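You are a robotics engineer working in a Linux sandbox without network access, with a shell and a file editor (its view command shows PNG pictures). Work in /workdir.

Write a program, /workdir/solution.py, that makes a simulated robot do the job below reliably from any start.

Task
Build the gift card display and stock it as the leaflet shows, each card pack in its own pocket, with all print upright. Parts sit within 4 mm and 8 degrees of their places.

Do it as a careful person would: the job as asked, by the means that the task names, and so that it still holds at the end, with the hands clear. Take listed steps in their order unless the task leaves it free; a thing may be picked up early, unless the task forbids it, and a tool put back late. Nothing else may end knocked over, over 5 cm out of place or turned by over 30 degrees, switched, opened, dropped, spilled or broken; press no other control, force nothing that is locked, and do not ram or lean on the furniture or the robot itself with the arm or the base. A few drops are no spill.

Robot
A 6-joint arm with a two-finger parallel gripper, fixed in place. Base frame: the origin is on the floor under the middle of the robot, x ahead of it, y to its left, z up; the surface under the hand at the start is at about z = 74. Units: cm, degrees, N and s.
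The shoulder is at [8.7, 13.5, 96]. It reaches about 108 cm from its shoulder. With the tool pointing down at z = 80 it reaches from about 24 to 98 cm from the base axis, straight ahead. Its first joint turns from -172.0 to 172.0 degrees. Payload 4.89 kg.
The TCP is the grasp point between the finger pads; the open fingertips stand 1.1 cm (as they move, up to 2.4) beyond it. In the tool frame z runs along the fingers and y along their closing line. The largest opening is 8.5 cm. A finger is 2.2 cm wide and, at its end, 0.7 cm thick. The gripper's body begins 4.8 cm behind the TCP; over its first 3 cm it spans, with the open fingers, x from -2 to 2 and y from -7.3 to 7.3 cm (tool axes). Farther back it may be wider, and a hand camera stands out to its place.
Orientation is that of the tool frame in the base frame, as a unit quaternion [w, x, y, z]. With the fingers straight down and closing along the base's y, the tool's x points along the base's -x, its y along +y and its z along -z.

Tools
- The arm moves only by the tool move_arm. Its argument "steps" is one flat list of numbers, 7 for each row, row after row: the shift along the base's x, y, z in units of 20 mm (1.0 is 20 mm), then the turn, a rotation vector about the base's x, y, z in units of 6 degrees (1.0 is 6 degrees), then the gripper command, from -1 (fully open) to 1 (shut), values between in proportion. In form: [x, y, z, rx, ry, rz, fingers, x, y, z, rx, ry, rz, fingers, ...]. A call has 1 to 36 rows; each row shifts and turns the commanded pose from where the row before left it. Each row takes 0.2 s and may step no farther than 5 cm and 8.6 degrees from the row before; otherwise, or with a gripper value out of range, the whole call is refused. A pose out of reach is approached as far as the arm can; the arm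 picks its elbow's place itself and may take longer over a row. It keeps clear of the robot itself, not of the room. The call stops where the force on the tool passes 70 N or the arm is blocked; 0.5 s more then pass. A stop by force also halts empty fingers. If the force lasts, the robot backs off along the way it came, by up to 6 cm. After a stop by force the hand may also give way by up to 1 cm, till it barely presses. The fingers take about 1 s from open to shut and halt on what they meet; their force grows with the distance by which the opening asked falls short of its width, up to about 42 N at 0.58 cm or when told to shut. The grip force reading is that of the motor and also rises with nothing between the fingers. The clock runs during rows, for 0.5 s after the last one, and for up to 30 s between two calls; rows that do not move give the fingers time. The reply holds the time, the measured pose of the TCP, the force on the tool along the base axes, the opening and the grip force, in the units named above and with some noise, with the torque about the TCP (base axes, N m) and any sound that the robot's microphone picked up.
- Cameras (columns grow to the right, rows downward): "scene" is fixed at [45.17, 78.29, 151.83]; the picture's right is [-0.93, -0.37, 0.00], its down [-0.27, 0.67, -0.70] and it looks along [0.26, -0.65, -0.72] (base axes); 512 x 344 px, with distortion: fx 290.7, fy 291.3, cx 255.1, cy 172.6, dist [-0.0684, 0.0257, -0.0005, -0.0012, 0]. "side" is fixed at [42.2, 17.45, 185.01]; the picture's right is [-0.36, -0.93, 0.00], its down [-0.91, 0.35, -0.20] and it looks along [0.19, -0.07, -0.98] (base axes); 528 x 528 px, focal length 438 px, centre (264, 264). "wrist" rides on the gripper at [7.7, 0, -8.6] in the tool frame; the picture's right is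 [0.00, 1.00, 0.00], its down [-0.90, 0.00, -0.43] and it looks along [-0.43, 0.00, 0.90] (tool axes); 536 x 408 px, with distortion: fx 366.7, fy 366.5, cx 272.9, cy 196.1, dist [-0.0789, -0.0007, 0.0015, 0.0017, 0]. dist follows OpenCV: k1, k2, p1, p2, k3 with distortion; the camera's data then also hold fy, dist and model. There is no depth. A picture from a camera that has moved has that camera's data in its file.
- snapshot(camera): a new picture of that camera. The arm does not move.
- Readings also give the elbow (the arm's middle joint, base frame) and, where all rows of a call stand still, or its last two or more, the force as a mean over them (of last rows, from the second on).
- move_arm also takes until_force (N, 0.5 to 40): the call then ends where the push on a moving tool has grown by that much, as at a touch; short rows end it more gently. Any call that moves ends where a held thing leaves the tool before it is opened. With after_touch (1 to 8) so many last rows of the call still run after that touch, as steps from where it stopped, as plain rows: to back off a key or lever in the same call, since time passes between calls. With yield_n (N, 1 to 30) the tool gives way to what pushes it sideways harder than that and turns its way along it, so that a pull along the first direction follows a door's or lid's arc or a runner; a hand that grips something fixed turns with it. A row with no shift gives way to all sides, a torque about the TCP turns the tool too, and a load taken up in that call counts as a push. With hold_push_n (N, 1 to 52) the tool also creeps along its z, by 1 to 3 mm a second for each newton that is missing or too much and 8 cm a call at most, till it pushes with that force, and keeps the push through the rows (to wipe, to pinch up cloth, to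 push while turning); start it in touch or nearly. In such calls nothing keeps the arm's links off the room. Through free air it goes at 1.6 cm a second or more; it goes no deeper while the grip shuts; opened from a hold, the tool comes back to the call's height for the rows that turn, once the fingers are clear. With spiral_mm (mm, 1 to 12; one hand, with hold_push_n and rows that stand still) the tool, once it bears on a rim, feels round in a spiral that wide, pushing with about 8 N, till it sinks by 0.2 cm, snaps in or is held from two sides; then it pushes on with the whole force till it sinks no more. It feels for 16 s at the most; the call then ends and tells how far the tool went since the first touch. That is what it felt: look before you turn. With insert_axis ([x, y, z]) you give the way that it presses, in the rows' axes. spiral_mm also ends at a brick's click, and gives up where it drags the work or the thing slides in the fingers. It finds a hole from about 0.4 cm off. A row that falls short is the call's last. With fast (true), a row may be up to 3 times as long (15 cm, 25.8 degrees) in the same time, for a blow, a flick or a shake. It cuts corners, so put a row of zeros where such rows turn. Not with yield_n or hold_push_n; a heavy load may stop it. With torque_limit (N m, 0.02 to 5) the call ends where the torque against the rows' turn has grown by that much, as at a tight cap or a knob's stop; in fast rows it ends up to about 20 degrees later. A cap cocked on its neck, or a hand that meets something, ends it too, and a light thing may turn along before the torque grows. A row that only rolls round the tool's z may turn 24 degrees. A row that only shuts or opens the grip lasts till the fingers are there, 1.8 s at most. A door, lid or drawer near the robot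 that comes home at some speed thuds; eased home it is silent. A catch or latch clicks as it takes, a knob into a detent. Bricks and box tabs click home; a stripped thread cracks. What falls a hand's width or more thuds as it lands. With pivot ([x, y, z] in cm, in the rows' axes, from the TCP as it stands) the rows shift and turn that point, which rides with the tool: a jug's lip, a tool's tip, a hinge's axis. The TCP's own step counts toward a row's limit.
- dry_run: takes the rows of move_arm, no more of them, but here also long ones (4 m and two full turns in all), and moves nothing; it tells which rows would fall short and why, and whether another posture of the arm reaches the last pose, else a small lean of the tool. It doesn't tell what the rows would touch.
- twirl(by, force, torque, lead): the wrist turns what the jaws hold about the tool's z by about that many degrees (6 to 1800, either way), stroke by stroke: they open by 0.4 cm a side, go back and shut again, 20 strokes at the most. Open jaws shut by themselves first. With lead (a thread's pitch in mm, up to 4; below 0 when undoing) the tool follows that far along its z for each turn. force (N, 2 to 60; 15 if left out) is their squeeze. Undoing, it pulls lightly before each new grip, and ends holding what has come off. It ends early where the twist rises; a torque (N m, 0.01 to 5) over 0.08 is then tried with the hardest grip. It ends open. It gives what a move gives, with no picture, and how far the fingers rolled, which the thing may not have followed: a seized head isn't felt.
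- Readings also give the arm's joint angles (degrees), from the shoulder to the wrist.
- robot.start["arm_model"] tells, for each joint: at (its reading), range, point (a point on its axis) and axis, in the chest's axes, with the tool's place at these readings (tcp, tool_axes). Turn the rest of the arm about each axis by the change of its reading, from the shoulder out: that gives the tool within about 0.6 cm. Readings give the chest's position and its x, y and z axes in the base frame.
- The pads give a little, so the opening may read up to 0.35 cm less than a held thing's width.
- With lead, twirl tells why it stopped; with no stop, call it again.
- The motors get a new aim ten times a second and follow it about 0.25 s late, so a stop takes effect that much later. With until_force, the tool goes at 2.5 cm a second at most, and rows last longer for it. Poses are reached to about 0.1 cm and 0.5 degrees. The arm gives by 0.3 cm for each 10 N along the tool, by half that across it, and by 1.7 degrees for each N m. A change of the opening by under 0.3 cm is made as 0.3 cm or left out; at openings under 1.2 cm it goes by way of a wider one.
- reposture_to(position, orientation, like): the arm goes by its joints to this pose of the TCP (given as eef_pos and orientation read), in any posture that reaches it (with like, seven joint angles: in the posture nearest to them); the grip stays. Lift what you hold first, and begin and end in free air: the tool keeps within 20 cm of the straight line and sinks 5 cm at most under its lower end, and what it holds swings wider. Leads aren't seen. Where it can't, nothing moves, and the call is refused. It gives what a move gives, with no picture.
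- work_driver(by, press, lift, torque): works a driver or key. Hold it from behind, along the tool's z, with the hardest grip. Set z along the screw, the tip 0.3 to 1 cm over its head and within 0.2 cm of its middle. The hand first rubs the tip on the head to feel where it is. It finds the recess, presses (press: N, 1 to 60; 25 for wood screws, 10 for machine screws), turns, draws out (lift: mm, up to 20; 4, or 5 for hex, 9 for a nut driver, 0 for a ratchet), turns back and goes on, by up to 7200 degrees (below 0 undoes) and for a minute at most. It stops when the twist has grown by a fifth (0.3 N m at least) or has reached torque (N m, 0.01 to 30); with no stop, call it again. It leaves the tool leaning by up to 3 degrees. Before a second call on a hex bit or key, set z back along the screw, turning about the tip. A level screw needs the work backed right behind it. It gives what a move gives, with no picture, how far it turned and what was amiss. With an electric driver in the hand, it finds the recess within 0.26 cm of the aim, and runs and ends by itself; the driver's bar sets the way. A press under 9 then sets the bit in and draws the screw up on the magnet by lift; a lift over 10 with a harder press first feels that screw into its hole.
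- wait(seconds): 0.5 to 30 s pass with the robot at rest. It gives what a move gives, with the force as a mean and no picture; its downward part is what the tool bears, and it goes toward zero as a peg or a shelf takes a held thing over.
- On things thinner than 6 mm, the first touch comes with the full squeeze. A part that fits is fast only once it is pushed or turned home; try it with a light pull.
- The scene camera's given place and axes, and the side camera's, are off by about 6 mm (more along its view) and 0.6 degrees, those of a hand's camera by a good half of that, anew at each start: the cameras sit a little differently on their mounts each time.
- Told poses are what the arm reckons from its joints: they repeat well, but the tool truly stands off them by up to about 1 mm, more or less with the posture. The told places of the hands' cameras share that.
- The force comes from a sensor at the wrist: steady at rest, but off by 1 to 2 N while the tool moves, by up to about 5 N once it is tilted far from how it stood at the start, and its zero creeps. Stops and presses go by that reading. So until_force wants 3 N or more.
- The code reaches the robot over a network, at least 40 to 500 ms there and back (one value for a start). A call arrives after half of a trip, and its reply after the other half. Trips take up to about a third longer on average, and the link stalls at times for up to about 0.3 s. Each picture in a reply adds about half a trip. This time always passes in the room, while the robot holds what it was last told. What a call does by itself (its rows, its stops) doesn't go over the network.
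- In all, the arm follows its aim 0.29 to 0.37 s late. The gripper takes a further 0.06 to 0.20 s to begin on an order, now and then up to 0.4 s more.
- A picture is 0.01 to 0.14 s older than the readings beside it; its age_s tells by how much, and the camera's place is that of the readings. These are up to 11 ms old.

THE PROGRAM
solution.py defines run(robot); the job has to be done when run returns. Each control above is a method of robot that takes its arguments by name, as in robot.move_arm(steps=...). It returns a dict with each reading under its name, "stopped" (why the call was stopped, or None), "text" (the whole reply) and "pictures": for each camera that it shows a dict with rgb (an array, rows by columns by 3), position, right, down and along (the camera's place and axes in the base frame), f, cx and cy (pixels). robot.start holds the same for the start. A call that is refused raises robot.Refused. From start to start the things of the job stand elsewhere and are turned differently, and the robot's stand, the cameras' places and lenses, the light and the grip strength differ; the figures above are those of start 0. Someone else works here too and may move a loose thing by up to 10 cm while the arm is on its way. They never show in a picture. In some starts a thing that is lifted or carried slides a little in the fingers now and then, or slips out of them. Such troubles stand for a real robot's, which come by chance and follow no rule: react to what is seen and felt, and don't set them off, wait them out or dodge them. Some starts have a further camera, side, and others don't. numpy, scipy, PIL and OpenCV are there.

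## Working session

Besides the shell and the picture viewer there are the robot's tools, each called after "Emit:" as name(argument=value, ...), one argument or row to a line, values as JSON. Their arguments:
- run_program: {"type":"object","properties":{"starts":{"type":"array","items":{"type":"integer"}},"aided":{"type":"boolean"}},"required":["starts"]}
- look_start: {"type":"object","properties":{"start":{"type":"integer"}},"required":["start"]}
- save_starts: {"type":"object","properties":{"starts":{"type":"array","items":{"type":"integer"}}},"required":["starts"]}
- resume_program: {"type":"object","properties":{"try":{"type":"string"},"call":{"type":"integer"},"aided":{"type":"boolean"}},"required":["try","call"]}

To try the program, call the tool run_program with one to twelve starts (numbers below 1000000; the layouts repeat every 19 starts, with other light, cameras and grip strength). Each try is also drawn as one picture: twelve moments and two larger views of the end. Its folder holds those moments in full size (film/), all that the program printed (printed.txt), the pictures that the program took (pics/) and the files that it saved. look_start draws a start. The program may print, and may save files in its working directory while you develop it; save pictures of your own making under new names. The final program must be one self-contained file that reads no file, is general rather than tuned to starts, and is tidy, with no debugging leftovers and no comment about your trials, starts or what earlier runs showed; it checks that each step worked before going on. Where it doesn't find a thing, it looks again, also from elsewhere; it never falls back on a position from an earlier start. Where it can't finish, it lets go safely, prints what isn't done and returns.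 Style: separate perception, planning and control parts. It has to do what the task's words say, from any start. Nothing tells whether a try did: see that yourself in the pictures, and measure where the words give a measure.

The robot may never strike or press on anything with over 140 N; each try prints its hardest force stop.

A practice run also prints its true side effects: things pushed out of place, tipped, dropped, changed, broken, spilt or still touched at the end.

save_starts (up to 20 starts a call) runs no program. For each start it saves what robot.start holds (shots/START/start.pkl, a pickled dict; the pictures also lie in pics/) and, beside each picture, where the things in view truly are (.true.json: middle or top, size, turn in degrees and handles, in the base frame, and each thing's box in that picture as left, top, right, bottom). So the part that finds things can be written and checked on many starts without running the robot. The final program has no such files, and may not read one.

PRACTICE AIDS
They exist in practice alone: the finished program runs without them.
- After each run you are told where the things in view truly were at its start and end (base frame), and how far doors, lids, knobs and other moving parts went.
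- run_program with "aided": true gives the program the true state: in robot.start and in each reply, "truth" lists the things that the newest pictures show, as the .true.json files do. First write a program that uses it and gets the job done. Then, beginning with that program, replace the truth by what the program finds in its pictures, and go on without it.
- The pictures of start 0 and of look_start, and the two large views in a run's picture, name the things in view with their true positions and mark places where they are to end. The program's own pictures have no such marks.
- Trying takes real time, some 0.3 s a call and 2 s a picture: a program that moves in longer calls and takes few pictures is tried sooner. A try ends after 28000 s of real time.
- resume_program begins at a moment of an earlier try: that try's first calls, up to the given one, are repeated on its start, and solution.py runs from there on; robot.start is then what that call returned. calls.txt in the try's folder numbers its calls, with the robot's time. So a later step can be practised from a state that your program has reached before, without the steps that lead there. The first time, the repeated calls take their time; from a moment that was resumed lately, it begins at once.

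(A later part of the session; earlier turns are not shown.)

```bash
cd /workdir/dev && wc -l src/*.py && cat src/00*.py src/10_geometry.py src/20_shapes.py src/30_hand.py 2>/dev/null
```

```text
   85 src/10_geometry.py
  157 src/20_shapes.py
   38 src/30_hand.py
  309 src/40_edges.py
  137 src/50_finder.py
  199 src/55_scene.py
  166 src/60_kinematics.py
  278 src/70_planner.py
  101 src/80_control.py
  323 src/90_job.py
 1793 total
"""Builds the gift card display and stocks it as its leaflet shows.

Lengths are in cm and angles in degrees. A pose is a 4 x 4 matrix; a part's own frame has its
origin in the middle of its foot, x along its length, y through its thickness and z up.
"""
import itertools
from collections import Counter
from contextlib import suppress
from dataclasses import dataclass, field, replace
from functools import lru_cache

import cv2
import numpy as np
from scipy.optimize import linear_sum_assignment
from scipy.spatial.transform import Rotation

# ======================================================================================
# Geometry
# ======================================================================================

UP = np.array([0.0, 0.0, 1.0])


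def frame(at=(0, 0, 0), turn=(0, 0, 0)):
    """The pose with this origin and this rotation vector."""
    pose = np.eye(4)
    pose[:3, :3] = cv2.Rodrigues(np.radians(np.asarray(turn, float)))[0]
    pose[:3, 3] = at
    return pose


HALF_TURN = frame(turn=180 * UP)


def inverse(pose):
    out = np.eye(4)
    out[:3, :3] = pose[:3, :3].T
    out[:3, 3] = -pose[:3, :3].T @ pose[:3, 3]
    return out


def carried(pose, points):
    return np.asarray(points, float) @ pose[:3, :3].T + pose[:3, 3]


def shifted(pose, shift):
    out = pose.copy()
    out[:3, 3] += shift
    return out


def turn_of(pose):
    return Rotation.from_matrix(pose[:3, :3]).as_rotvec(degrees=True)


def offset(start, end):
    """Shift and turn from one pose to another, as six numbers in the axes of the first."""
    step = inverse(start) @ end
    return np.concatenate([step[:3, 3], turn_of(step)])


def nudged(pose, step):
    return pose @ frame(step[:3], step[3:])


def unit(vector):
    return vector / (np.linalg.norm(vector, axis=-1, keepdims=True) + 1e-12)


def angle_between(first, second):
    return float(np.degrees(np.arccos(np.clip(unit(first) @ unit(second), -1, 1))))


def wrapped(angle):
    return (angle + 180) % 360 - 180


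def heading_of(direction):
    return float(np.degrees(np.arctan2(direction[1], direction[0])))


def grid(*axes):
    return np.array(list(itertools.product(*axes)), float)


# ======================================================================================
# The kit: shapes of the parts and their seats in the display
# ======================================================================================

def box(x, y, z):
    return [(x[0], y[0], z[0]), (x[1], y[1], z[1])]


def loop(corners):
    return list(zip(corners, corners[1:] + corners[:1]))


def level_rim(x, y, z):
    return loop([(x[0], y[0], z), (x[1], y[0], z), (x[1], y[1], z), (x[0], y[1], z)])


def slab_edges(outline, thickness):
    """The edges of an outline in x and z that is drawn out along y."""
    front, back = ([(x, side * thickness / 2, z) for x, z in outline] for side in (-1, 1))
    return loop(front) + loop(back) + list(zip(front, back))


def oblong(length, height):
    return [(-length / 2, 0), (length / 2, 0), (length / 2, height), (-length / 2, height)]


def mirrored(half):
    return half + [(-x, z) for x, z in reversed(half)]


class Shape:
    """A rigid part: boxes that fill it, and points along the edges that a camera can see."""

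    def __init__(self, boxes, edges, spacing=0.45):
        self.boxes = np.array(boxes, float)
        self.low, self.high = self.boxes[:, 0].min(0), self.boxes[:, 1].max(0)
        self.middle = (self.low + self.high) / 2
        self.size = self.high - self.low
        points, directions, numbers = [], [], []
        for number, (start, end) in enumerate(np.array(edges, float)):
            length = np.linalg.norm(end - start)
            if length > 0.35:
                count = max(3, round(length / spacing))
                points += [start + (end - start) * (i + 1) / (count + 1) for i in range(count)]
                directions += [(end - start) / length] * count
                numbers += [number] * count
        self.points, self.directions = np.array(points), np.array(directions)
        self.edge_numbers = np.array(numbers)
        self.skin = np.vstack([self.points[::2], np.array(edges, float)[:, 0]])

    def gaps(self, points):
        """The distance of each point from the part, below zero inside it."""
        beyond = np.maximum(self.boxes[:, 0] - points[:, None], points[:, None] - self.boxes[:, 1])
        return (np.linalg.norm(np.maximum(beyond, 0), axis=2) + np.minimum(beyond.max(2), 0)).min(1)

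    def rest(self, tilt):
        """The pose with this tilt that stands centred on the origin."""
        pose = frame(turn=tilt)
        return shifted(pose, np.abs(pose[2, :3]) @ self.size / 2 * UP - carried(pose, self.middle))


TABLE_HEIGHT = 74.0
BASE_TOP = 2.6
SLOT_FLOOR = 0.7
SIDE_X, SIDE_Y, STRIP_Y = 10.1, 0.76, -8.4
NOTCHES = [(-5.55, 3.3), (-0.75, 6.5), (4.05, 9.7)]
FORK_X, FORK_FLOOR = 6.75, 12.7
SHELF_LIP, POCKET_X, POCKET_FLOOR = 0.8, 4.82, 1.2
HEADER_TAB = 1.2
RACK_FLOOR = 0.5
LEAFLET_REST = frame((0, 0, 0.45), (-30, 0, 0))
PLAN_MIDDLE, PLAN_SCALE = (10.08, 4.43), 0.354


def base_shape():
    slots = [((x - 0.42, x + 0.42), (SIDE_Y - 7.79, SIDE_Y + 7.79)) for x in (-SIDE_X, SIDE_X)]
    slots.append(((-8.55, 8.55), (STRIP_Y - 0.22, STRIP_Y + 0.22)))
    edges = slab_edges(oblong(25.0, BASE_TOP), 19.4)
    for x, y in slots:
        edges += level_rim(x, y, BASE_TOP - 0.15)
    low, top = (0, BASE_TOP), BASE_TOP - 0.15
    boxes = [box((-12.5, 12.5), (-9.7, 9.7), (0, top)),
             box((-12.5, -10.67), (-9.7, 9.7), low), box((10.67, 12.5), (-9.7, 9.7), low),
             box((-9.53, 9.53), (-8.03, 9.7), low), box((-12.5, 12.5), (8.7, 9.7), low),
             box((-12.5, 12.5), (-9.7, -8.77), low)]
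    return Shape(boxes, edges, spacing=0.8)


def side_shape():
    columns = [(-7.75, NOTCHES[0][1] + 1.4)]
    for (x, floor), riser in zip(NOTCHES, (NOTCHES[1][1] + 1.4, NOTCHES[2][1] + 1.4, 14.9)):
        columns += [(x - 1.37, floor), (x + 1.37, riser)]
    columns += [(FORK_X - 0.26, FORK_FLOOR), (FORK_X + 0.26, 14.9), (7.75, 0)]
    outline, boxes = [(-7.75, 0)], []
    for number, ((left, top), (right, _)) in enumerate(zip(columns, columns[1:])):
        boxes.append(box((left, right), (-0.4, 0.4), (0, top)))
        if number % 2:
            outline += [(left, top), (right, top)]
        else:
            outline += [(left, top - 0.2), (left + 0.2, top), (right - 0.2, top), (right, top - 0.2)]
    return Shape(boxes, slab_edges(outline + [(7.75, 0)], 0.8))


def shelf_shape():
    edges = slab_edges(mirrored([(10.6, SHELF_LIP), (10.6, 0.3), (10.9, 0), (11.2, 0), (11.2, 3.2)]), 2.6)
    length, width = (-11.2, 11.2), (-1.3, 1.3)
    boxes = [box(length, width, (SHELF_LIP, POCKET_FLOOR))]
    for flare, top in ((0.0, 3.05), (0.15, 3.2)):
        half_length, half_width, walls = 4.38 + flare, 0.88 + flare, (SHELF_LIP, top)
        boxes.append(box((half_length - POCKET_X, POCKET_X - half_length), width, walls))
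        for side in (-1, 1):
            pocket = (side * POCKET_X - half_length, side * POCKET_X + half_length), (-half_width, half_width)
            edges += level_rim(*pocket, top if flare else POCKET_FLOOR)
            edges += [] if flare else level_rim(*pocket, top)[1::2]
            boxes += [box(sorted((side * (POCKET_X + half_length), side * 11.2)), width, walls),
                      box(length, sorted((side * half_width, side * 1.3)), walls)]
    boxes += [box(sorted((side * 10.6, side * 11.2)), width, (0, SHELF_LIP)) for side in (-1, 1)]
    return Shape(boxes, edges)


def plain_shape(length, thickness, height, spacing=0.45):
    boxes = [box((-length / 2, length / 2), (-thickness / 2, thickness / 2), (0, height))]
    return Shape(boxes, slab_edges(oblong(length, height), thickness), spacing)


def pack_shape():
    """Its edges are rounded, so they show a little inside its box."""
    outline = [(x, z + 0.02) for x, z in oblong(8.55, 5.36)]
    return Shape([box((-4.3, 4.3), (-0.8, 0.8), (0, 5.4))], slab_edges(outline, 1.57))


def header_shape():
    outline = mirrored([(9.4, 0), (9.6, 0.2), (9.6, HEADER_TAB), (11.7, HEADER_TAB), (11.7, 10.6)])
    boxes = [box((-11.7, 11.7), (-0.2, 0.2), (HEADER_TAB, 10.6)), box((-9.6, 9.6), (-0.2, 0.2), (0, 10.6))]
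    return Shape(boxes, slab_edges(outline, 0.4), spacing=0.6)


def leaflet_shape():
    plan = [(PLAN_MIDDLE[0] + x * PLAN_SCALE, -0.15, PLAN_MIDDLE[1] + y * PLAN_SCALE)
            for x, y in ((-12.5, -9.7), (12.5, -9.7), (12.5, 9.7), (-12.5, 9.7))]
    sheet = [(x, -0.15, z) for x, z in oblong(42.0, 29.7)]
    return Shape([box((-21, 21), (-0.15, 0.15), (0, 29.7))], loop(sheet) + loop(plan), spacing=1.0)


BASE, SIDE, SHELF, HEADER = base_shape(), side_shape(), shelf_shape(), header_shape()
PACK, STRIP = pack_shape(), plain_shape(17.0, 0.4, 4.6)
SIDE_RACK, SIGN_RACK = plain_shape(12.0, 9.0, 2.0), plain_shape(14.0, 8.5, 2.0)
LEAFLET = leaflet_shape()
RACKS = {SIDE: (SIDE_RACK, 2.5), HEADER: (SIGN_RACK, 2.1), STRIP: (SIGN_RACK, 2.1)}


def flips(shape):
    """The half turns that lay a shape's box onto itself, beginning with none."""
    turns = [(0, 0, 0), (0, 0, 180), (0, 180, 0), (180, 0, 0)]
    return [frame(shape.middle, turn) @ frame(-shape.middle) for turn in turns]


# ======================================================================================
# The hand's shape
# ======================================================================================

FULL_OPENING = 8.5
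CAMERA_MOUNT = frame((7.7, 0, -8.67)) @ frame(turn=(0, -25.5, 0)) @ frame(turn=(0, 0, 90))
POINTING_DOWN = frame(turn=(0, 180, 0))


def link_angle(opening):
    return np.arcsin((opening / 2 - 0.49) / 5.715)


def fingertip(opening):
    """How far the fingertips stand beyond the TCP."""
    return 1.1 + 5.5 * (np.cos(link_angle(opening)) - np.cos(link_angle(FULL_OPENING)))


@lru_cache(maxsize=None)
def hand_spheres(opening):
    """Spheres (x, y, z, radius) in the tool frame that fill the gripper and its camera."""
    face, tip = opening / 2, fingertip(opening)
    swing = link_angle(FULL_OPENING) - link_angle(opening) - 0.13
    heel, knuckle = (face + 0.8, tip - 4.45), (face + 2.55, tip - 4.95)
    crank = (3.06 + 3.18 * np.cos(swing), -8.35 + 3.18 * np.sin(swing))
    bars = [((face + 0.35, tip - 0.35), (face + 0.35, tip - 3.5), 6, (-0.75, 0, 0.75), 0.35),
            ((face + 0.9, tip - 1.25), (face + 0.9, tip - 4.4), 7, (-0.4, 0.4), 0.47),
            (heel, knuckle, 4, (-1.2, -0.4, 0.4, 1.2), 0.62),
            (knuckle, crank, 6, (-0.8, 0, 0.8), 0.65),
            (heel, (1.27, -7.7), 6, (-1.3, 0, 1.3), 0.65),
            ((3.06, -8.35), crank, 3, (-0.6, 0.6), 0.8)]
    spheres = [(x, side * y, z, radius) for start, end, count, columns, radius in bars
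               for y, z in np.linspace(start, end, count) for x in columns for side in (-1, 1)]
    spheres += [(0, y, -9.3, 3.1) for y in (-1.2, 1.2)] + [(0, 0, z, 4.3) for z in (-12, -15, -18, -21)]
    spheres += [(8.4, 0, -10.1, 2.3), (6.0, 0, -12.0, 1.3)]
    return np.array(spheres)
```

```bash
cd /workdir/dev && cat src/40_edges.py src/50_finder.py
```

```text
# ======================================================================================
# Perception: pictures, and fitting shapes to their edges
# ======================================================================================

@dataclass(eq=False)
class Thing:
    name: str
    shape: Shape
    colour: str
    pose: np.ndarray = None

    @property
    def middle(self):
        return carried(self.pose, self.shape.middle)

    @property
    def level(self):
        """An upright frame in the thing's middle, turned as its length lies, or its height if it is on end."""
        return frame(self.middle, heading_of(self.pose[:3, 0 if abs(self.pose[2, 0]) < 0.9 else 2]) * UP)

    @property
    def heights(self):
        """How high over the table its lowest and its highest point are."""
        levels = carried(self.pose, self.shape.skin)[:, 2] - TABLE_HEIGHT
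        return levels.min(), levels.max()

    @property
    def racked(self):
        return self.shape in RACKS and self.pose[2, 2] > 0.99 and abs(self.pose[2, 3] - TABLE_HEIGHT - RACK_FLOOR) < 0.4


class WristCamera:
    """The camera's told place on the tool, and how it truly sits as against that."""

    def __init__(self):
        self.mount, self.sightings = CAMERA_MOUNT, 0
        self.error, self.calibrated = np.eye(4), False

    def note_mount(self, mount):
        self.sightings += 1
        self.mount = nudged(self.mount, offset(self.mount, mount) / self.sightings)


class Picture:
    def __init__(self, data, camera, opening):
        self.camera, self.opening = camera, round(float(opening), 1)
        self.rgb = np.asarray(data['rgb'], np.uint8)
        self.height, self.width = self.rgb.shape[:2]
        axes = np.array([data['right'], data['down'], data['along']], float).T
        self.told = frame(data['position'], Rotation.from_matrix(axes).as_rotvec(degrees=True))
        self.focal = np.array([data['f'], data.get('fy', data['f'])])
        self.centre = np.array([data['cx'], data['cy']])
        self.distortion = data.get('dist', np.zeros(5))
        smooth = cv2.GaussianBlur(self.rgb.astype(np.float32), (0, 0), 0.6)
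        self.slopes = [cv2.Scharr(smooth, cv2.CV_32F, *order).astype(np.int16) for order in ((1, 0), (0, 1))]
        self.grain = float(np.median(np.linalg.norm(self.slopes[0], axis=2))) + 10
        self.cache = {}

    @property
    def pose(self):
        return self.told @ self.camera.error

    @property
    def tool(self):
        return self.told @ inverse(self.camera.mount)

    def project(self, points):
        """Pixels of points in the base frame; those out of the lens's field land far outside."""
        local = carried(inverse(self.pose), points)
        x, y = (local[..., i] / np.maximum(local[..., 2], 1e-3) for i in (0, 1))
        square = np.minimum(x * x + y * y, 1.6)
        k1, k2, p1, p2, k3 = self.distortion
        gain = 1 + square * (k1 + square * (k2 + square * k3))
        near = square < 1.6
        column = x * gain + near * (2 * p1 * x * y + p2 * (square + 2 * x * x))
        row = y * gain + near * (p1 * (square + 2 * y * y) + 2 * p2 * x * y)
        return np.clip(np.stack([column, row], -1) * self.focal + self.centre, -9999, 9999)

    def rays(self, pixels):
        """The points that lie 1 cm deep along the pixels' lines of sight."""
        lens = np.array([[self.focal[0], 0, self.centre[0]], [0, self.focal[1], self.centre[1]], [0, 0, 1]])
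        flat = cv2.undistortPoints(pixels[:, None].astype(float), lens, np.array(self.distortion, float))[:, 0]
        return carried(self.pose, np.column_stack([flat, np.ones(len(flat))]))

    def free(self):
        """1 where the hand doesn't cover the picture."""
        key = ('free', self.camera.calibrated)
        if key not in self.cache:
            mask = np.ones((self.height, self.width), np.uint8)
            spheres = hand_spheres(self.opening)
            centres = carried(self.tool, spheres[:, :3])
            depths = carried(inverse(self.pose), centres)[:, 2]
            slack = 0.17 if self.camera.calibrated else 0.5
            for pixel, depth, sphere in zip(self.project(centres), depths, spheres):
                if sphere[3] < 1 and depth > 4:
                    radius = self.focal[0] * (1.15 * sphere[3] + slack) / depth
                    cv2.circle(mask, tuple(int(v) for v in pixel), int(radius), 0, -1)
            self.cache[key] = mask
        return self.cache[key]

    def shows(self, pixels, border=4):
        inside = (pixels > border).all(-1) & (pixels < (self.width - border, self.height - border)).all(-1)
        return inside & (sampled(self.free(), pixels) > 0)


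def sampled(image, pixels):
    """The image's values at an array of pixels, 0 outside."""
    pixels = np.asarray(pixels, np.float32)
    rows = pixels.reshape(len(pixels), int(np.prod(pixels.shape[1:-1])), 2)
    if not len(rows):
        return np.zeros(pixels.shape[:-1] + image.shape[2:], np.float32)
    values = cv2.remap(image, rows, None, cv2.INTER_LINEAR)
    return values.reshape(pixels.shape[:-1] + image.shape[2:]).astype(np.float32)


def entries(eye, points, thing):
    """At what share of the way from the eye to each point the thing is met; inf if it is missed."""
    back = inverse(thing.pose)
    origin = carried(back, eye)
    rays = carried(back, points) - origin
    rays[np.abs(rays) < 1e-9] = 1e-9

    def met(low, high, ways):
        first, second = (low + 0.03 - origin) / ways, (high - 0.03 - origin) / ways
        entry, leave = np.minimum(first, second).max(1), np.maximum(first, second).min(1)
        return np.where((entry < leave) & (leave > 0), entry, np.inf)

    shares = met(thing.shape.low, thing.shape.high, rays)
    near = np.isfinite(shares)
    if near.any() and len(thing.shape.boxes) > 1:
        shares[near] = np.min([met(low, high, rays[near]) for low, high in thing.shape.boxes], axis=0)
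    return shares


def hidden(eye, points, things):
    """Which of the points one of the things hides from the eye."""
    covered = np.zeros(len(points), bool)
    for thing in things:
        covered |= entries(eye, points, thing) < 1
    return covered


class EdgeSight:
    """The edge points of a thing that one picture should show, and the contrast across each."""

    STEP = 0.5

    def __init__(self, picture, thing, others, reach, anchor):
        shape, pose = thing.shape, thing.pose
        points = carried(pose, shape.points)
        pixels = picture.project(points)
        tangents = picture.project(points + 0.02 * shape.directions @ pose[:3, :3].T) - pixels
        local = carried(inverse(picture.pose), points)
        scale = picture.focal[0] / np.maximum(local[:, 2], 1e-3)
        keep = picture.shows(pixels) & (np.linalg.norm(tangents, axis=1) > 0.02 * 0.15 * scale)
        keep[keep] = ~hidden(picture.pose[:3, 3], points[keep], [thing, *others])
        points, local, pixels, tangents = points[keep], local[keep], pixels[keep], unit(tangents[keep])
        normals = tangents @ np.array([[0, 1], [-1, 0]])
        pull = np.stack([((picture.project(points + 0.01 * axis) - pixels) * normals).sum(1) / 0.01
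                         for axis in np.eye(3)], 1)
        in_anchor, in_camera = pull @ anchor[:3, :3], pull @ picture.pose[:3, :3]
        self.by_pose = np.hstack([in_anchor, np.radians(np.cross(carried(inverse(anchor), points), in_anchor))])
        self.by_camera = -np.hstack([in_camera, np.radians(np.cross(local, in_camera))])
        self.pixels, self.normals, self.numbers = pixels, normals, shape.edge_numbers[keep]
        self.outer = self._outer(picture, thing, local[:, 2], pull, points)
        self.weights = self._weights(tangents)
        self.across = np.arange(-reach, reach + self.STEP / 2, self.STEP)
        self.contrast = self._contrast(picture, tangents)

    @staticmethod
    def _outer(picture, thing, depths, pull, points):
        """Which points lie on the outline, with the background on one side."""
        eye = picture.pose[:3, 3]
        aside = pull / (pull * pull).sum(1, keepdims=True)
        met = [hidden(eye, eye + 3 * (points + 1.5 * side * aside - eye), [thing]) for side in (-1, 1)]
        return met[0] != met[1]

    def _weights(self, tangents):
        """Points of one edge count as a few; inner edges that crowd another count little."""
        gaps = self.pixels[None] - self.pixels[:, None]
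        beside = np.abs((gaps * self.normals[:, None]).sum(2)) < 3
        along = np.abs((gaps * tangents[:, None]).sum(2)) < 14
        rival = (np.abs(tangents @ tangents.T) > 0.95) & (self.numbers[None] != self.numbers[:, None])
        crowded = (beside & along & rival).any(1) & ~self.outer
        counts = np.bincount(self.numbers, minlength=1)[self.numbers]
        return np.where(crowded, 0.03, 1.0) * np.minimum(1, 2.5 / np.sqrt(counts))

    def _contrast(self, picture, tangents):
        spots = self.pixels[:, None] + self.across[None, :, None] * self.normals[:, None]
        slope_x, slope_y = (sum(sampled(slope, spots + tap * tangents[:, None]) for tap in (-2, -1, 0, 1, 2)) / 5
                            for slope in picture.slopes)
        normal, tangent = (((slope_x * way[:, None, :1] + slope_y * way[:, None, 1:]) ** 2).sum(2)
                           for way in (self.normals, tangents))
        return np.sqrt(np.maximum(normal - tangent, 0)) * picture.shows(spots) / picture.grain

    def nearest_edges(self, reach):
        """For each point, the pixels to the picture's best edge nearby, and that edge's contrast."""
        before, at, after = self.contrast[:, :-2], self.contrast[:, 1:-1], self.contrast[:, 2:]
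        places = self.across[1:-1]
        merit = np.where((at > before) & (at >= after), np.sqrt(at), 0) * np.exp(-(places / reach) ** 2)
        rows, best = np.arange(len(at)), merit.argmax(1)
        before, at, after = before[rows, best], at[rows, best], after[rows, best]
        fraction = 0.5 * (before - after) / np.minimum(before - 2 * at + after, -1e-6)
        return places[best] + self.STEP * np.clip(fraction, -1, 1), np.where(merit[rows, best] > 0, at, 0)


@dataclass
class Fit:
    """How things must move to match the pictures, and the share of their edges that then agrees.

    The weakest share is that of the edges which pin the things down along one level axis.
    """
    motion: np.ndarray
    support: float = 0.0
    weakest: float = 0.0
    expected: float = 0.0


def search_edges(sights, spread):
    """The step within the spread that lays the most points on edges."""
    contrast = np.vstack([sight.contrast for sight in sights]).astype(np.float32)
    weights = np.concatenate([sight.weights for sight in sights])
    used = np.flatnonzero(weights > 0.1)
    used = used[::max(1, len(used) // 300)]
    if len(used) < 6:
        return np.zeros(6)
    strength = contrast[used] / (contrast[used] + 4)
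    moves = (np.vstack([sight.by_pose for sight in sights])[used] / EdgeSight.STEP).astype(np.float32)
    weights, width = weights[used] / weights[used].sum(), strength.shape[1]
    random = np.random.default_rng(0)
    trials = random.uniform(-1, 1, (3000, 6)) * random.uniform(0.3, 1, (3000, 1)) * spread
    trials[0] = 0
    for blur, kept, scatter in ((2.0, 30, 0.12), (1.2, 12, 0.05), (0.7, 5, 0.02), (0.4, 1, 0)):
        soft = cv2.GaussianBlur(cv2.dilate(strength, np.ones((1, 2 * round(blur) + 1))), (0, 1), 2 * blur)
        columns = np.clip(np.rint(trials.astype(np.float32) @ moves.T).astype(int) + width // 2, 0, width - 1)
        scores = soft[np.arange(len(used)), columns] @ weights - 0.015 * ((trials / spread) ** 2).sum(1)
        best = trials[np.argsort(-scores)[:kept]]
        around = np.repeat(best, 1200 // kept, 0)
        trials = np.vstack([best, around + scatter * spread * random.normal(size=around.shape)])
    return best[0]


def edge_equations(sights, reach):
    """Pixel misses of all edge points, how far each is to be trusted and how well it agrees, and their weights."""
    misses, contrast = (np.concatenate(parts) for parts in zip(*(s.nearest_edges(reach) for s in sights)))
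    weights = np.concatenate([sight.weights for sight in sights])
    trust = weights * contrast ** 2 / (contrast ** 2 + 16) / (1 + (2.5 * misses / reach) ** 2) ** 2 / 0.5 ** 2
    agreement = np.exp(-(misses / 1.2) ** 4) * contrast ** 4 / (contrast ** 4 + 2.5 ** 4)
    return misses, trust, agreement, weights


def fit_edges(pictures, things, anchor, spread, others=()):
    """Fits things that move as one; their poses are good to the spread, a shift and a turn in the anchor's axes."""
    spread, total = np.asarray(spread, float), np.zeros(6)

    def sights(reach):
        moved = nudged(anchor, total)
        trials = [replace(thing, pose=moved @ inverse(anchor) @ thing.pose) for thing in things]
        return [EdgeSight(picture, trial, [*others, *(other for other in trials if other is not trial)], reach, moved)
                for picture in pictures for trial in trials]

    glimpses = sights(1)
    counts = np.reshape([len(sight.pixels) for sight in glimpses], (len(pictures), -1)).sum(1)
    pictures = [picture for picture, count in zip(pictures, counts) if count > 5]
    if not pictures:
        return Fit(np.eye(4))
    moves = np.vstack([sight.by_pose for sight in glimpses]) * spread
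    reach = int(np.clip(np.percentile(np.linalg.norm(moves, axis=1), 90), 3, 70)) + 3
    for share in (1, 0.3) if reach > 16 else (1,):
        total += search_edges(sights(int(share * reach)), share * spread)
    for reach in (3.0, 2.0, 1.5, 1.5):
        current = sights(4)
        misses, trust, agreement, weights = edge_equations(current, reach)
        slopes = np.vstack([sight.by_pose for sight in current])
        knowledge = slopes.T @ (slopes * trust[:, None]) + np.diag(4 / spread ** 2)
        total += np.linalg.solve(knowledge, slopes.T @ (trust * misses) - 4 * total / spread ** 2)
    pinning = weights[:, None] * unit(slopes[:, :3])[:, :2] ** 2
    support, weakest = weights @ agreement / (weights.sum() + 2), (agreement @ pinning + 0.7) / (pinning.sum(0) + 1)
    return Fit(nudged(anchor, total) @ inverse(anchor), support, weakest.min(), weights.sum())


def calibrate(camera, pictures, base):
    """Finds how the camera sits and where the base stands from views all round it."""
    choices = []
    for pose in (base.pose, base.pose @ HALF_TURN):
        fits = [fit_edges([picture], [replace(base, pose=pose)], pose, (1.5, 1.5, 1.2, 1, 1, 4)) for picture in pictures]
        views = [(picture, fit.motion @ pose) for picture, fit in zip(pictures, fits) if fit.support > 0.45]
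        choices.append((sum(fit.support * fit.expected for fit in fits), pose, views))
    _, base.pose, views = max(choices, key=lambda choice: choice[0])
    if len(views) < 4:
        return False
    spread, total = np.array([0.5] * 6 + [1.0, 1.0, 0.3, 0.03, 0.03, 3.0]), np.zeros(12)
    for reach in (None, 3.0, 2.0, 1.5, 1.5):
        if reach is None:
            sights = [EdgeSight(picture, replace(base, pose=pose), [], 1, pose) for picture, pose in views]
            misses = np.concatenate([sight.by_pose @ offset(base.pose, pose) for sight, (_, pose) in zip(sights, views)])
            trust = np.concatenate([sight.weights for sight in sights])
        else:
            sights = [EdgeSight(picture, base, [], 4, base.pose) for picture, _ in views]
            misses, trust, agreement, weights = edge_equations(sights, reach)
        slopes = np.vstack([np.hstack([sight.by_camera, sight.by_pose]) for sight in sights])
        knowledge = slopes.T @ (slopes * trust[:, None]) + np.diag(1 / spread ** 2)
        step = np.linalg.solve(knowledge, slopes.T @ (trust * misses) - total / spread ** 2)
        total += step
        camera.error, base.pose = nudged(camera.error, step[:6]), nudged(base.pose, step[6:])
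    camera.calibrated = np.average(agreement, weights=weights) > 0.5
    return camera.calibrated


# ======================================================================================
# Perception: finding things by their colour
# ======================================================================================

HUES = {'red': (2, 9), 'coral': (13, 8), 'orange': (21, 9), 'yellow': (38, 11), 'green': (133, 30),
        'blue': (224, 20), 'purple': (271, 22), 'pink': (334, 16)}
TABLE_AREA = ((16.0, 122.0), (-76.0, 70.0))


def balanced(picture):
    """Hue, saturation and value of the picture, with the grey table as the unit of colour."""
    if 'grey' not in picture.cache:
        pixels = picture.project(grid(np.arange(30, 100, 1.0), np.arange(-60, 55, 1.0), [TABLE_HEIGHT]))
        colours = sampled(picture.rgb, pixels[picture.shows(pixels)])
        greys = colours[colours.min(1) > 0.72 * colours.max(1)]
        if len(greys) < 50:
            greys = picture.rgb[picture.free() > 0]
        dull = greys[greys.sum(1) <= np.percentile(greys.sum(1), 85)]
        picture.cache['grey'] = np.maximum(np.median(dull, axis=0), 1).astype(np.float32)
    return cv2.cvtColor(picture.rgb / picture.cache['grey'], cv2.COLOR_RGB2HSV)


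def likeness(picture, colour):
    """How much each pixel looks like the colour, from 0 to 1."""
    if colour not in picture.cache:
        hue, saturation, value = np.moveaxis(balanced(picture), 2, 0)
        if colour == 'white':
            image = np.clip((value - 1.15) / 0.4, 0, 1) * np.clip((0.3 - saturation) / 0.1, 0, 1)
            size = 2 * int(1.3 * picture.focal[0] / max(picture.pose[2, 3] - TABLE_HEIGHT, 12)) + 1
            image = cv2.morphologyEx(image, cv2.MORPH_CLOSE, cv2.getStructuringElement(cv2.MORPH_ELLIPSE, (size, size)))
        else:
            middle, width = HUES[colour]
            image = np.exp(-(wrapped(hue - middle) / width) ** 4) * np.clip((saturation - 0.15) / 0.15, 0, 1)
            image = cv2.morphologyEx(image * (value > 0.2), cv2.MORPH_CLOSE, np.ones((5, 5)))
        picture.cache[colour] = (255 * image).astype(np.uint8)
    return picture.cache[colour] * np.float32(1 / 255)


def blind_depths(picture, colour, known):
    """For each pixel, the depth behind which the known things leave nothing to learn of the colour."""
    small = (picture.height // 4, picture.width // 4)
    points = picture.rays(grid(np.arange(small[0]), np.arange(small[1]))[:, ::-1] * 4 + 1.5)
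    depths = np.full(len(points), 1e3, np.float32)
    for thing in known:
        met = entries(picture.pose[:3, 3], points, thing)
        alike = thing.colour == colour or thing.shape is LEAFLET
        depths = np.minimum(depths, np.where(alike & np.isfinite(met), 0, met + 1).astype(np.float32))
    depths = cv2.erode(depths.reshape(small), np.ones((3, 3)))
    return cv2.resize(depths, (picture.width, picture.height), interpolation=cv2.INTER_NEAREST) * picture.free()


@dataclass
class Pattern:
    """A pose of rest over the table's origin, and the probes that tell it.

    A probe is a colour, a height, spots in x and y, and a weight: below 0 where the colour must be absent.
    """
    rest: np.ndarray
    probes: list
    symmetric: bool


@lru_cache(maxsize=None)
def resting_pattern(shape, colour, tilt=(0, 0, 0), raised=0.0):
    rest = shifted(shape.rest(tilt), raised * UP)
    size = np.abs(rest[:3, :3]) @ shape.size
    tall, reach = size[2], size[:2] / 2 + 1.6
    spots = grid(*(np.arange(-extent // 0.25, extent // 0.25 + 1) * 0.25 for extent in reach))
    heights = np.linspace(raised + tall - 0.2, 2.3 if raised else 0.3, 1 if tall < 3.5 else 4)
    random, probes = np.random.default_rng(0), []
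    for height in np.roll(heights, len(heights) // 2):
        gaps = shape.gaps(carried(inverse(rest), np.column_stack([spots, np.full(len(spots), height)])))
        for chosen, weight in ((gaps < 0.16, 1.0), ((gaps > 0.7) & (gaps < 1.5), -0.6)):
            probes.append((colour, height, random.permutation(spots[chosen])[:90], weight / len(heights)))
    return Pattern(rest, probes, shape is not SIDE)


def leaflet_pattern():
    """The leaflet's blue drawings, the white paper between them and the bare table at its foot."""
    rows = [('white', 5.0, [(-19, -15), (-4, 4), (16, 19)], 0.3), ('blue', 5.0, [(-19, -15), (-4, 4), (16, 19)], -0.2),
            ('blue', 7.3, [(6, 14)], 0.2), ('blue', 1.6, [(6, 14)], 0.2), ('blue', 21.4, [(-18, -12.5)], 0.15),
            ('white', 11.0, [(11, 19)], 0.15), ('white', 5.0, [(-24, -22), (22, 24)], -0.2)]
    probes = [('white', 0.0, grid(np.arange(-20, 20.0), [-2.5, -1.5]), -0.2)]
    for colour, rise, stretches, weight in reversed(rows):
        points = carried(LEAFLET_REST, grid(np.concatenate([np.arange(*part, 0.5) for part in stretches]), [0], [rise]))
        probes.insert(0, (colour, points[0, 2], points[:, :2], weight))
    return Pattern(LEAFLET_REST, probes, False)


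class Scan:
    """How likely a colour is at each spot over the table, by what all the pictures show there."""

    CELL, MARGIN = 0.5, 70

    def __init__(self, pictures, known, area=TABLE_AREA):
        self.pictures, self.known = pictures, known
        self.xs, self.ys = (np.arange(low, high, self.CELL) for low, high in area)
        self.blind, self.layers = {}, {}

    def layer(self, colour, height):
        if colour not in self.blind:
            self.blind[colour] = [blind_depths(picture, colour, self.known) for picture in self.pictures]
        if (colour, height) not in self.layers:
            points = np.stack(np.broadcast_arrays(self.xs[:, None], self.ys, TABLE_HEIGHT + height), -1)
            total, count = np.full(points.shape[:2], 0.05), 0.25
            for picture, blind in zip(self.pictures, self.blind[colour]):
                pixels = picture.project(points)
                seen = sampled(blind, pixels) > np.maximum((points - picture.pose[:3, 3]) @ picture.pose[:3, 2], 1)
                total, count = total + seen * sampled(likeness(picture, colour), pixels), count + seen
            self.layers[colour, height] = np.pad((total / count).astype(np.float32), self.MARGIN)
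        return self.layers[colour, height]

    def guesses(self, pattern, count=3):
        """The best (score, pose) pairs for the pattern, placed anywhere and turned in any way."""
        margin, first = self.MARGIN, self.layer(*pattern.probes[0][:2])
        likely = cv2.dilate(first, np.ones((11, 11) if pattern.rest is LEAFLET_REST else (5, 5))) > 0.4
        cells = np.flatnonzero(np.pad(likely[margin:-margin, margin:-margin], margin))
        cells = cells[::1 + len(cells) // 6000]
        yaws, stride = np.arange(-180, 180, 5), first.shape[1]
        scores = np.zeros((len(yaws), len(cells)), np.float32)
        for colour, height, spots, weight in pattern.probes:
            layer = self.layer(colour, height).ravel()
            for row, yaw in enumerate(yaws):
                steps = np.rint(spots @ frame(turn=yaw * UP)[:2, :2].T / self.CELL).astype(int) @ (stride, 1)
                scores[row] += weight * layer[cells[:, None] + steps].mean(1)
        places = np.column_stack([self.xs[cells // stride - margin], self.ys[cells % stride - margin]])
        found = []
        while len(found) < count and scores.size and scores.max() > 0.12:
            row, cell = np.unravel_index(scores.argmax(), scores.shape)
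            pose = frame((*places[cell], TABLE_HEIGHT), yaws[row] * UP) @ pattern.rest
            found.append((float(scores[row, cell]), pose))
            turned = np.abs(wrapped(yaws - yaws[row]))
            alike = (np.minimum(turned, 180 - turned) if pattern.symmetric else turned) < 12
            scores[np.ix_(alike, np.linalg.norm(places - places[cell], axis=1) < 2.0)] = 0
        return found
```

```bash
cd /workdir/dev && cat src/55_scene.py
```

```text
# ======================================================================================
# Perception: what stands where
# ======================================================================================

PACK_COLOURS = ('red', 'orange', 'green', 'blue', 'purple', 'pink')
FALLS = {SIDE: [(90, 0, 0), (-90, 0, 0)], HEADER: [(90, 0, 0)], STRIP: [(90, 0, 0)],
         SHELF: [(90, 0, 0), (0, 90, 0)], PACK: [(90, 0, 0), (0, 90, 0)]}


def freedom(thing, shift):
    """The spread of a thing's pose if it may be off by this shift: what rests flat on the table stays flat."""
    turn = 5 * shift
    if thing.racked or thing.shape is LEAFLET:
        return shift, shift, 0.1, 2.0, 0.1, turn
    if np.abs(thing.pose[2, :3]).max() > 0.9995 and thing.heights[0] < 0.25:
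        return shift, shift, 0.1, 0.1, 0.1, turn
    return shift, shift, shift / 2, turn, turn, turn


class Scene:
    """The things on the table; a thing's pose is None while it isn't known."""

    SURE, FIRM = 0.5, 0.6

    def __init__(self):
        self.camera = WristCamera()
        self.base, self.leaflet = Thing('base', BASE, 'blue'), Thing('leaflet', LEAFLET, 'white')
        self.parts = [Thing('header', HEADER, 'blue'), Thing('strip', STRIP, 'coral')]
        self.parts += [Thing('side', SIDE, 'yellow') for _ in range(2)]
        self.parts += [Thing('shelf', SHELF, 'white') for _ in range(3)]
        self.parts += [Thing(f'{colour} pack', PACK, colour) for colour in PACK_COLOURS]
        self.racks = [Thing('rack', shape, 'white') for shape in (SIDE_RACK, SIGN_RACK)]

    def known(self, *but):
        return [thing for thing in [self.base, self.leaflet, *self.racks, *self.parts]
                if thing.pose is not None and thing not in but]

    def missing(self):
        return [thing for thing in [self.leaflet, *self.parts] if thing.pose is None]

    def sketch(self, pictures):
        """Places the base and the leaflet by colour alone, as the camera isn't calibrated yet."""
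        for thing, pattern in ((self.base, resting_pattern(BASE, 'blue')), (self.leaflet, leaflet_pattern())):
            guesses = Scan(pictures, self.known(thing)).guesses(pattern, 1)
            thing.pose = guesses[0][1] if guesses and guesses[0][0] > 0.55 else None

    def guesses(self, thing, scan, fallen):
        """Poses that the thing may have: standing as it is laid out, or in any way if it may have fallen."""
        if thing.shape is LEAFLET:
            return [pose for _, pose in scan.guesses(leaflet_pattern(), 2)]
        patterns = [resting_pattern(thing.shape, thing.colour, raised=RACK_FLOOR * (thing.shape in RACKS))]
        patterns += [resting_pattern(thing.shape, thing.colour, tilt) for tilt in FALLS[thing.shape] if fallen]
        scored = [guess for pattern in patterns for guess in scan.guesses(pattern, 4)]
        poses = [pose for score, pose in scored if score > max(0.25, 0.75 * max(score for score, _ in scored))]
        if fallen and thing.shape in (SHELF, HEADER):
            poses += [pose @ flips(thing.shape)[2] for pose in poses]
        if thing.shape is SIDE:
            poses += [other.pose @ frame((0, way * 2 * RACKS[SIDE][1], 0)) for other in self.known(thing)
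                      if other.shape is SIDE and other.racked for way in (-1, 1)]
        return poses

    def best_fit(self, thing, pictures, poses, spread):
        """The support and the pose that the best of these guesses comes to, unless a like thing is there."""
        others, best = self.known(thing), (0.0, None)
        solid = [other for other in others if other.colour == thing.colour and other in self.parts]
        for pose in poses:
            trial = replace(thing, pose=pose)
            fit = fit_edges(pictures, [trial], trial.level, spread(trial), others)
            if fit.support > best[0] and clearance(skin_spheres(thing.shape, fit.motion @ pose), solid) > -0.3:
                best = fit.support, fit.motion @ pose
        return best

    def find(self, thing, pictures, area=TABLE_AREA, fallen=False):
        """Searches the pictures for the thing, and notes its pose if its edges bear it out."""
        poses = self.guesses(thing, Scan(pictures, self.known(thing), area), fallen)
        support, pose = self.best_fit(thing, pictures, poses, lambda trial: freedom(trial, 1.4))
        thing.pose = pose if support > self.SURE else None

    def find_missing(self, pictures, area=TABLE_AREA, fallen=False):
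        found = self.missing()
        for thing in found:
            self.find(thing, pictures, area, fallen)
        found = [thing for thing in found if thing.pose is not None]
        for rack in self.racks:
            self.find_rack(rack, [part for part in found if part.racked and RACKS[part.shape][0] is rack.shape], pictures)
        for part in found:
            self.face_print(part, pictures, fallen and not part.racked)

    def find_rack(self, rack, parts, pictures):
        """A rack stands between the two parts that it holds, or to one side of a single one."""
        if len(parts) == 2:
            rack.pose = shifted(parts[0].level, (parts[1].pose - parts[0].pose)[:3, 3] / 2)
            rack.pose[2, 3] = TABLE_HEIGHT
        elif parts:
            poses = [parts[0].level @ frame((0, way * RACKS[parts[0].shape][1], TABLE_HEIGHT - parts[0].middle[2]))
                     for way in (-1, 1)]
            rack.pose = self.best_fit(rack, pictures, poses, lambda trial: freedom(trial, 0.4))[1]

    def refit(self, thing, pictures, spread):
        """Improves a known thing's pose; tells whether the pictures show it about there."""
        fit = fit_edges(pictures, [thing], thing.level, spread, self.known(thing))
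        seen = fit.support > self.SURE and fit.weakest > 0.4
        if seen:
            thing.pose = fit.motion @ thing.pose
        return seen

    def forget_moved(self, things, pictures):
        """Drops the poses of the things that the pictures should show, and don't."""
        for thing in things:
            fit = fit_edges(pictures, [thing], thing.level, freedom(thing, 0.5), self.known(thing))
            if fit.expected > 8 * len(pictures) and (fit.support < 0.42 or fit.weakest < 0.3):
                thing.pose = None

    def find_at(self, part, pictures, place):
        """Looks for a part in its place, or caught higher up and aslant; its pose is None if it isn't there."""
        def spread(_):
            return 0.3, 0.15, 0.3, 3, 1, 0.6

        support, pose = self.best_fit(part, pictures, [place], spread)
        if support < 0.7:
            caught = [shifted(place, rise * UP) @ frame(turn=(0, pitch, 0)) for rise in np.arange(0, 2.6, 0.5)
                      for pitch in np.degrees(np.arange(-2, 3) * min(rise, 1.0) / part.shape.size[0])]
            support, pose = self.best_fit(part, pictures, caught[4:], spread)
        part.pose = pose if support > self.SURE else None

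    def ink(self, part, pose, pictures):
        """How many spots on the upper half of the part's front show print, and how many are seen."""
        length, thickness, height = part.shape.size
        spots = grid(np.linspace(-0.4, 0.4, 40) * length, [-thickness / 2], np.linspace(0.57, 0.9, 8) * height)
        points, counts = carried(pose, spots), np.zeros(2)
        for picture in pictures:
            eye, pixels = picture.pose[:3, 3], picture.project(points)
            if angle_between(eye - pose[:3, 3], -pose[:3, 1]) < 72:
                pixels = pixels[picture.shows(pixels) & ~hidden(eye, points, self.known(part))]
                shades = sampled(picture.rgb, pixels).min(1)
                if len(shades) > 40:
                    counts += (shades > 1.25 * np.percentile(shades, 25) + 12).sum(), len(shades)
        return counts

    def face_print(self, part, pictures, fallen):
        """Turns the frame of a printed part so that the print is in the upper half of its front."""
        if part.shape in (PACK, STRIP, HEADER):
            poses = [part.pose @ flip for flip in flips(part.shape)[:4 if fallen and part.shape is not HEADER else 2]]
            counts = np.array([self.ink(part, pose, pictures) for pose in poses])
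            if part.shape is PACK:
                counts = np.repeat(counts[::2] + counts[1::2], 2, axis=0)
            part.pose = poses[np.argmax((counts[:, 0] + 2.4) / (counts[:, 1] + 40))]

    def read_plan(self, pictures):
        """The pack colour of each pocket in the leaflet's plan, by (row, side); None if unclear."""
        pockets = list(itertools.product(range(len(NOTCHES)), (-1, 1)))
        votes = np.zeros((len(pockets), len(PACK_COLOURS)))
        for number, (row, side) in enumerate(pockets):
            drawn = grid(side * POCKET_X + np.linspace(-3, 3, 9), [SIDE_Y + NOTCHES[row][0]]) * PLAN_SCALE + PLAN_MIDDLE
            points = carried(self.leaflet.pose, np.insert(drawn, 1, -0.2, axis=1))
            seen = 1.0
            for picture in pictures:
                pixels = picture.project(points)
                pixels = pixels[picture.shows(pixels) & ~hidden(picture.pose[:3, 3], points, self.known())]
                votes[number] += [sampled(likeness(picture, colour), pixels).sum() for colour in PACK_COLOURS]
                seen += len(pixels)
            votes[number] /= seen
        rows, columns = linear_sum_assignment(-votes)
        if np.sort(votes[rows, columns])[1] < 0.3:
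            return None
        return {pockets[row]: PACK_COLOURS[column] for row, column in zip(rows, columns)}

    def hold_in(self, picture, part, fresh=False, pivots=(0,)):
        """Refits a held part, which may have slid down or pivoted between the pads; tells whether it is seen.

        Only a fresh grip is fitted across the pads as well: after that they keep it in their plane.
        """
        pads = picture.tool @ frame((0, 0, fingertip(picture.opening) - 0.8))
        ahead = unit(np.cross(pads[:3, 1], UP))
        pads[:3, 0], pads[:3, 2] = ahead, np.cross(ahead, pads[:3, 1])
        across, best = (0.15, 0.6, 0.6) if fresh else (0.02, 0.08, 0.08), (0.0, None)
        for slide, pivot in itertools.product(np.arange(0, 2.2, 0.3), pivots):
            trial = replace(part, pose=pads @ frame((0, 0, -slide), (0, pivot, 0)) @ inverse(pads) @ part.pose)
            moved = bool(slide or pivot or len(pivots) > 1)
            spread = (0.08 if fresh or moved else 0.02, across[0], 0.3 if moved else 0.06,
                      across[1], 2.0 if len(pivots) > 1 else 0.2, across[2])
            fit = fit_edges([picture], [trial], pads, spread, self.known(part))
            merit = fit.support + 0.5 * fit.weakest - 0.08 * bool(slide or pivot)
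            if fit.support > self.FIRM and merit > best[0]:
                best = merit, fit.motion @ trial.pose
        if best[1] is not None:
            part.pose = best[1]
        return best[1] is not None

    def register(self, pictures, display, reach=0.4):
        """Shifts the display as a whole to where the pictures show it; tells whether they do."""
        spread = reach, reach, 0.1, 0.1, 0.1, 2 * reach
        fit = fit_edges(pictures, display, self.base.level, spread, self.known(*display))
        if fit.support > self.SURE:
            for thing in display:
                thing.pose = fit.motion @ thing.pose
        return fit.support > self.SURE
```

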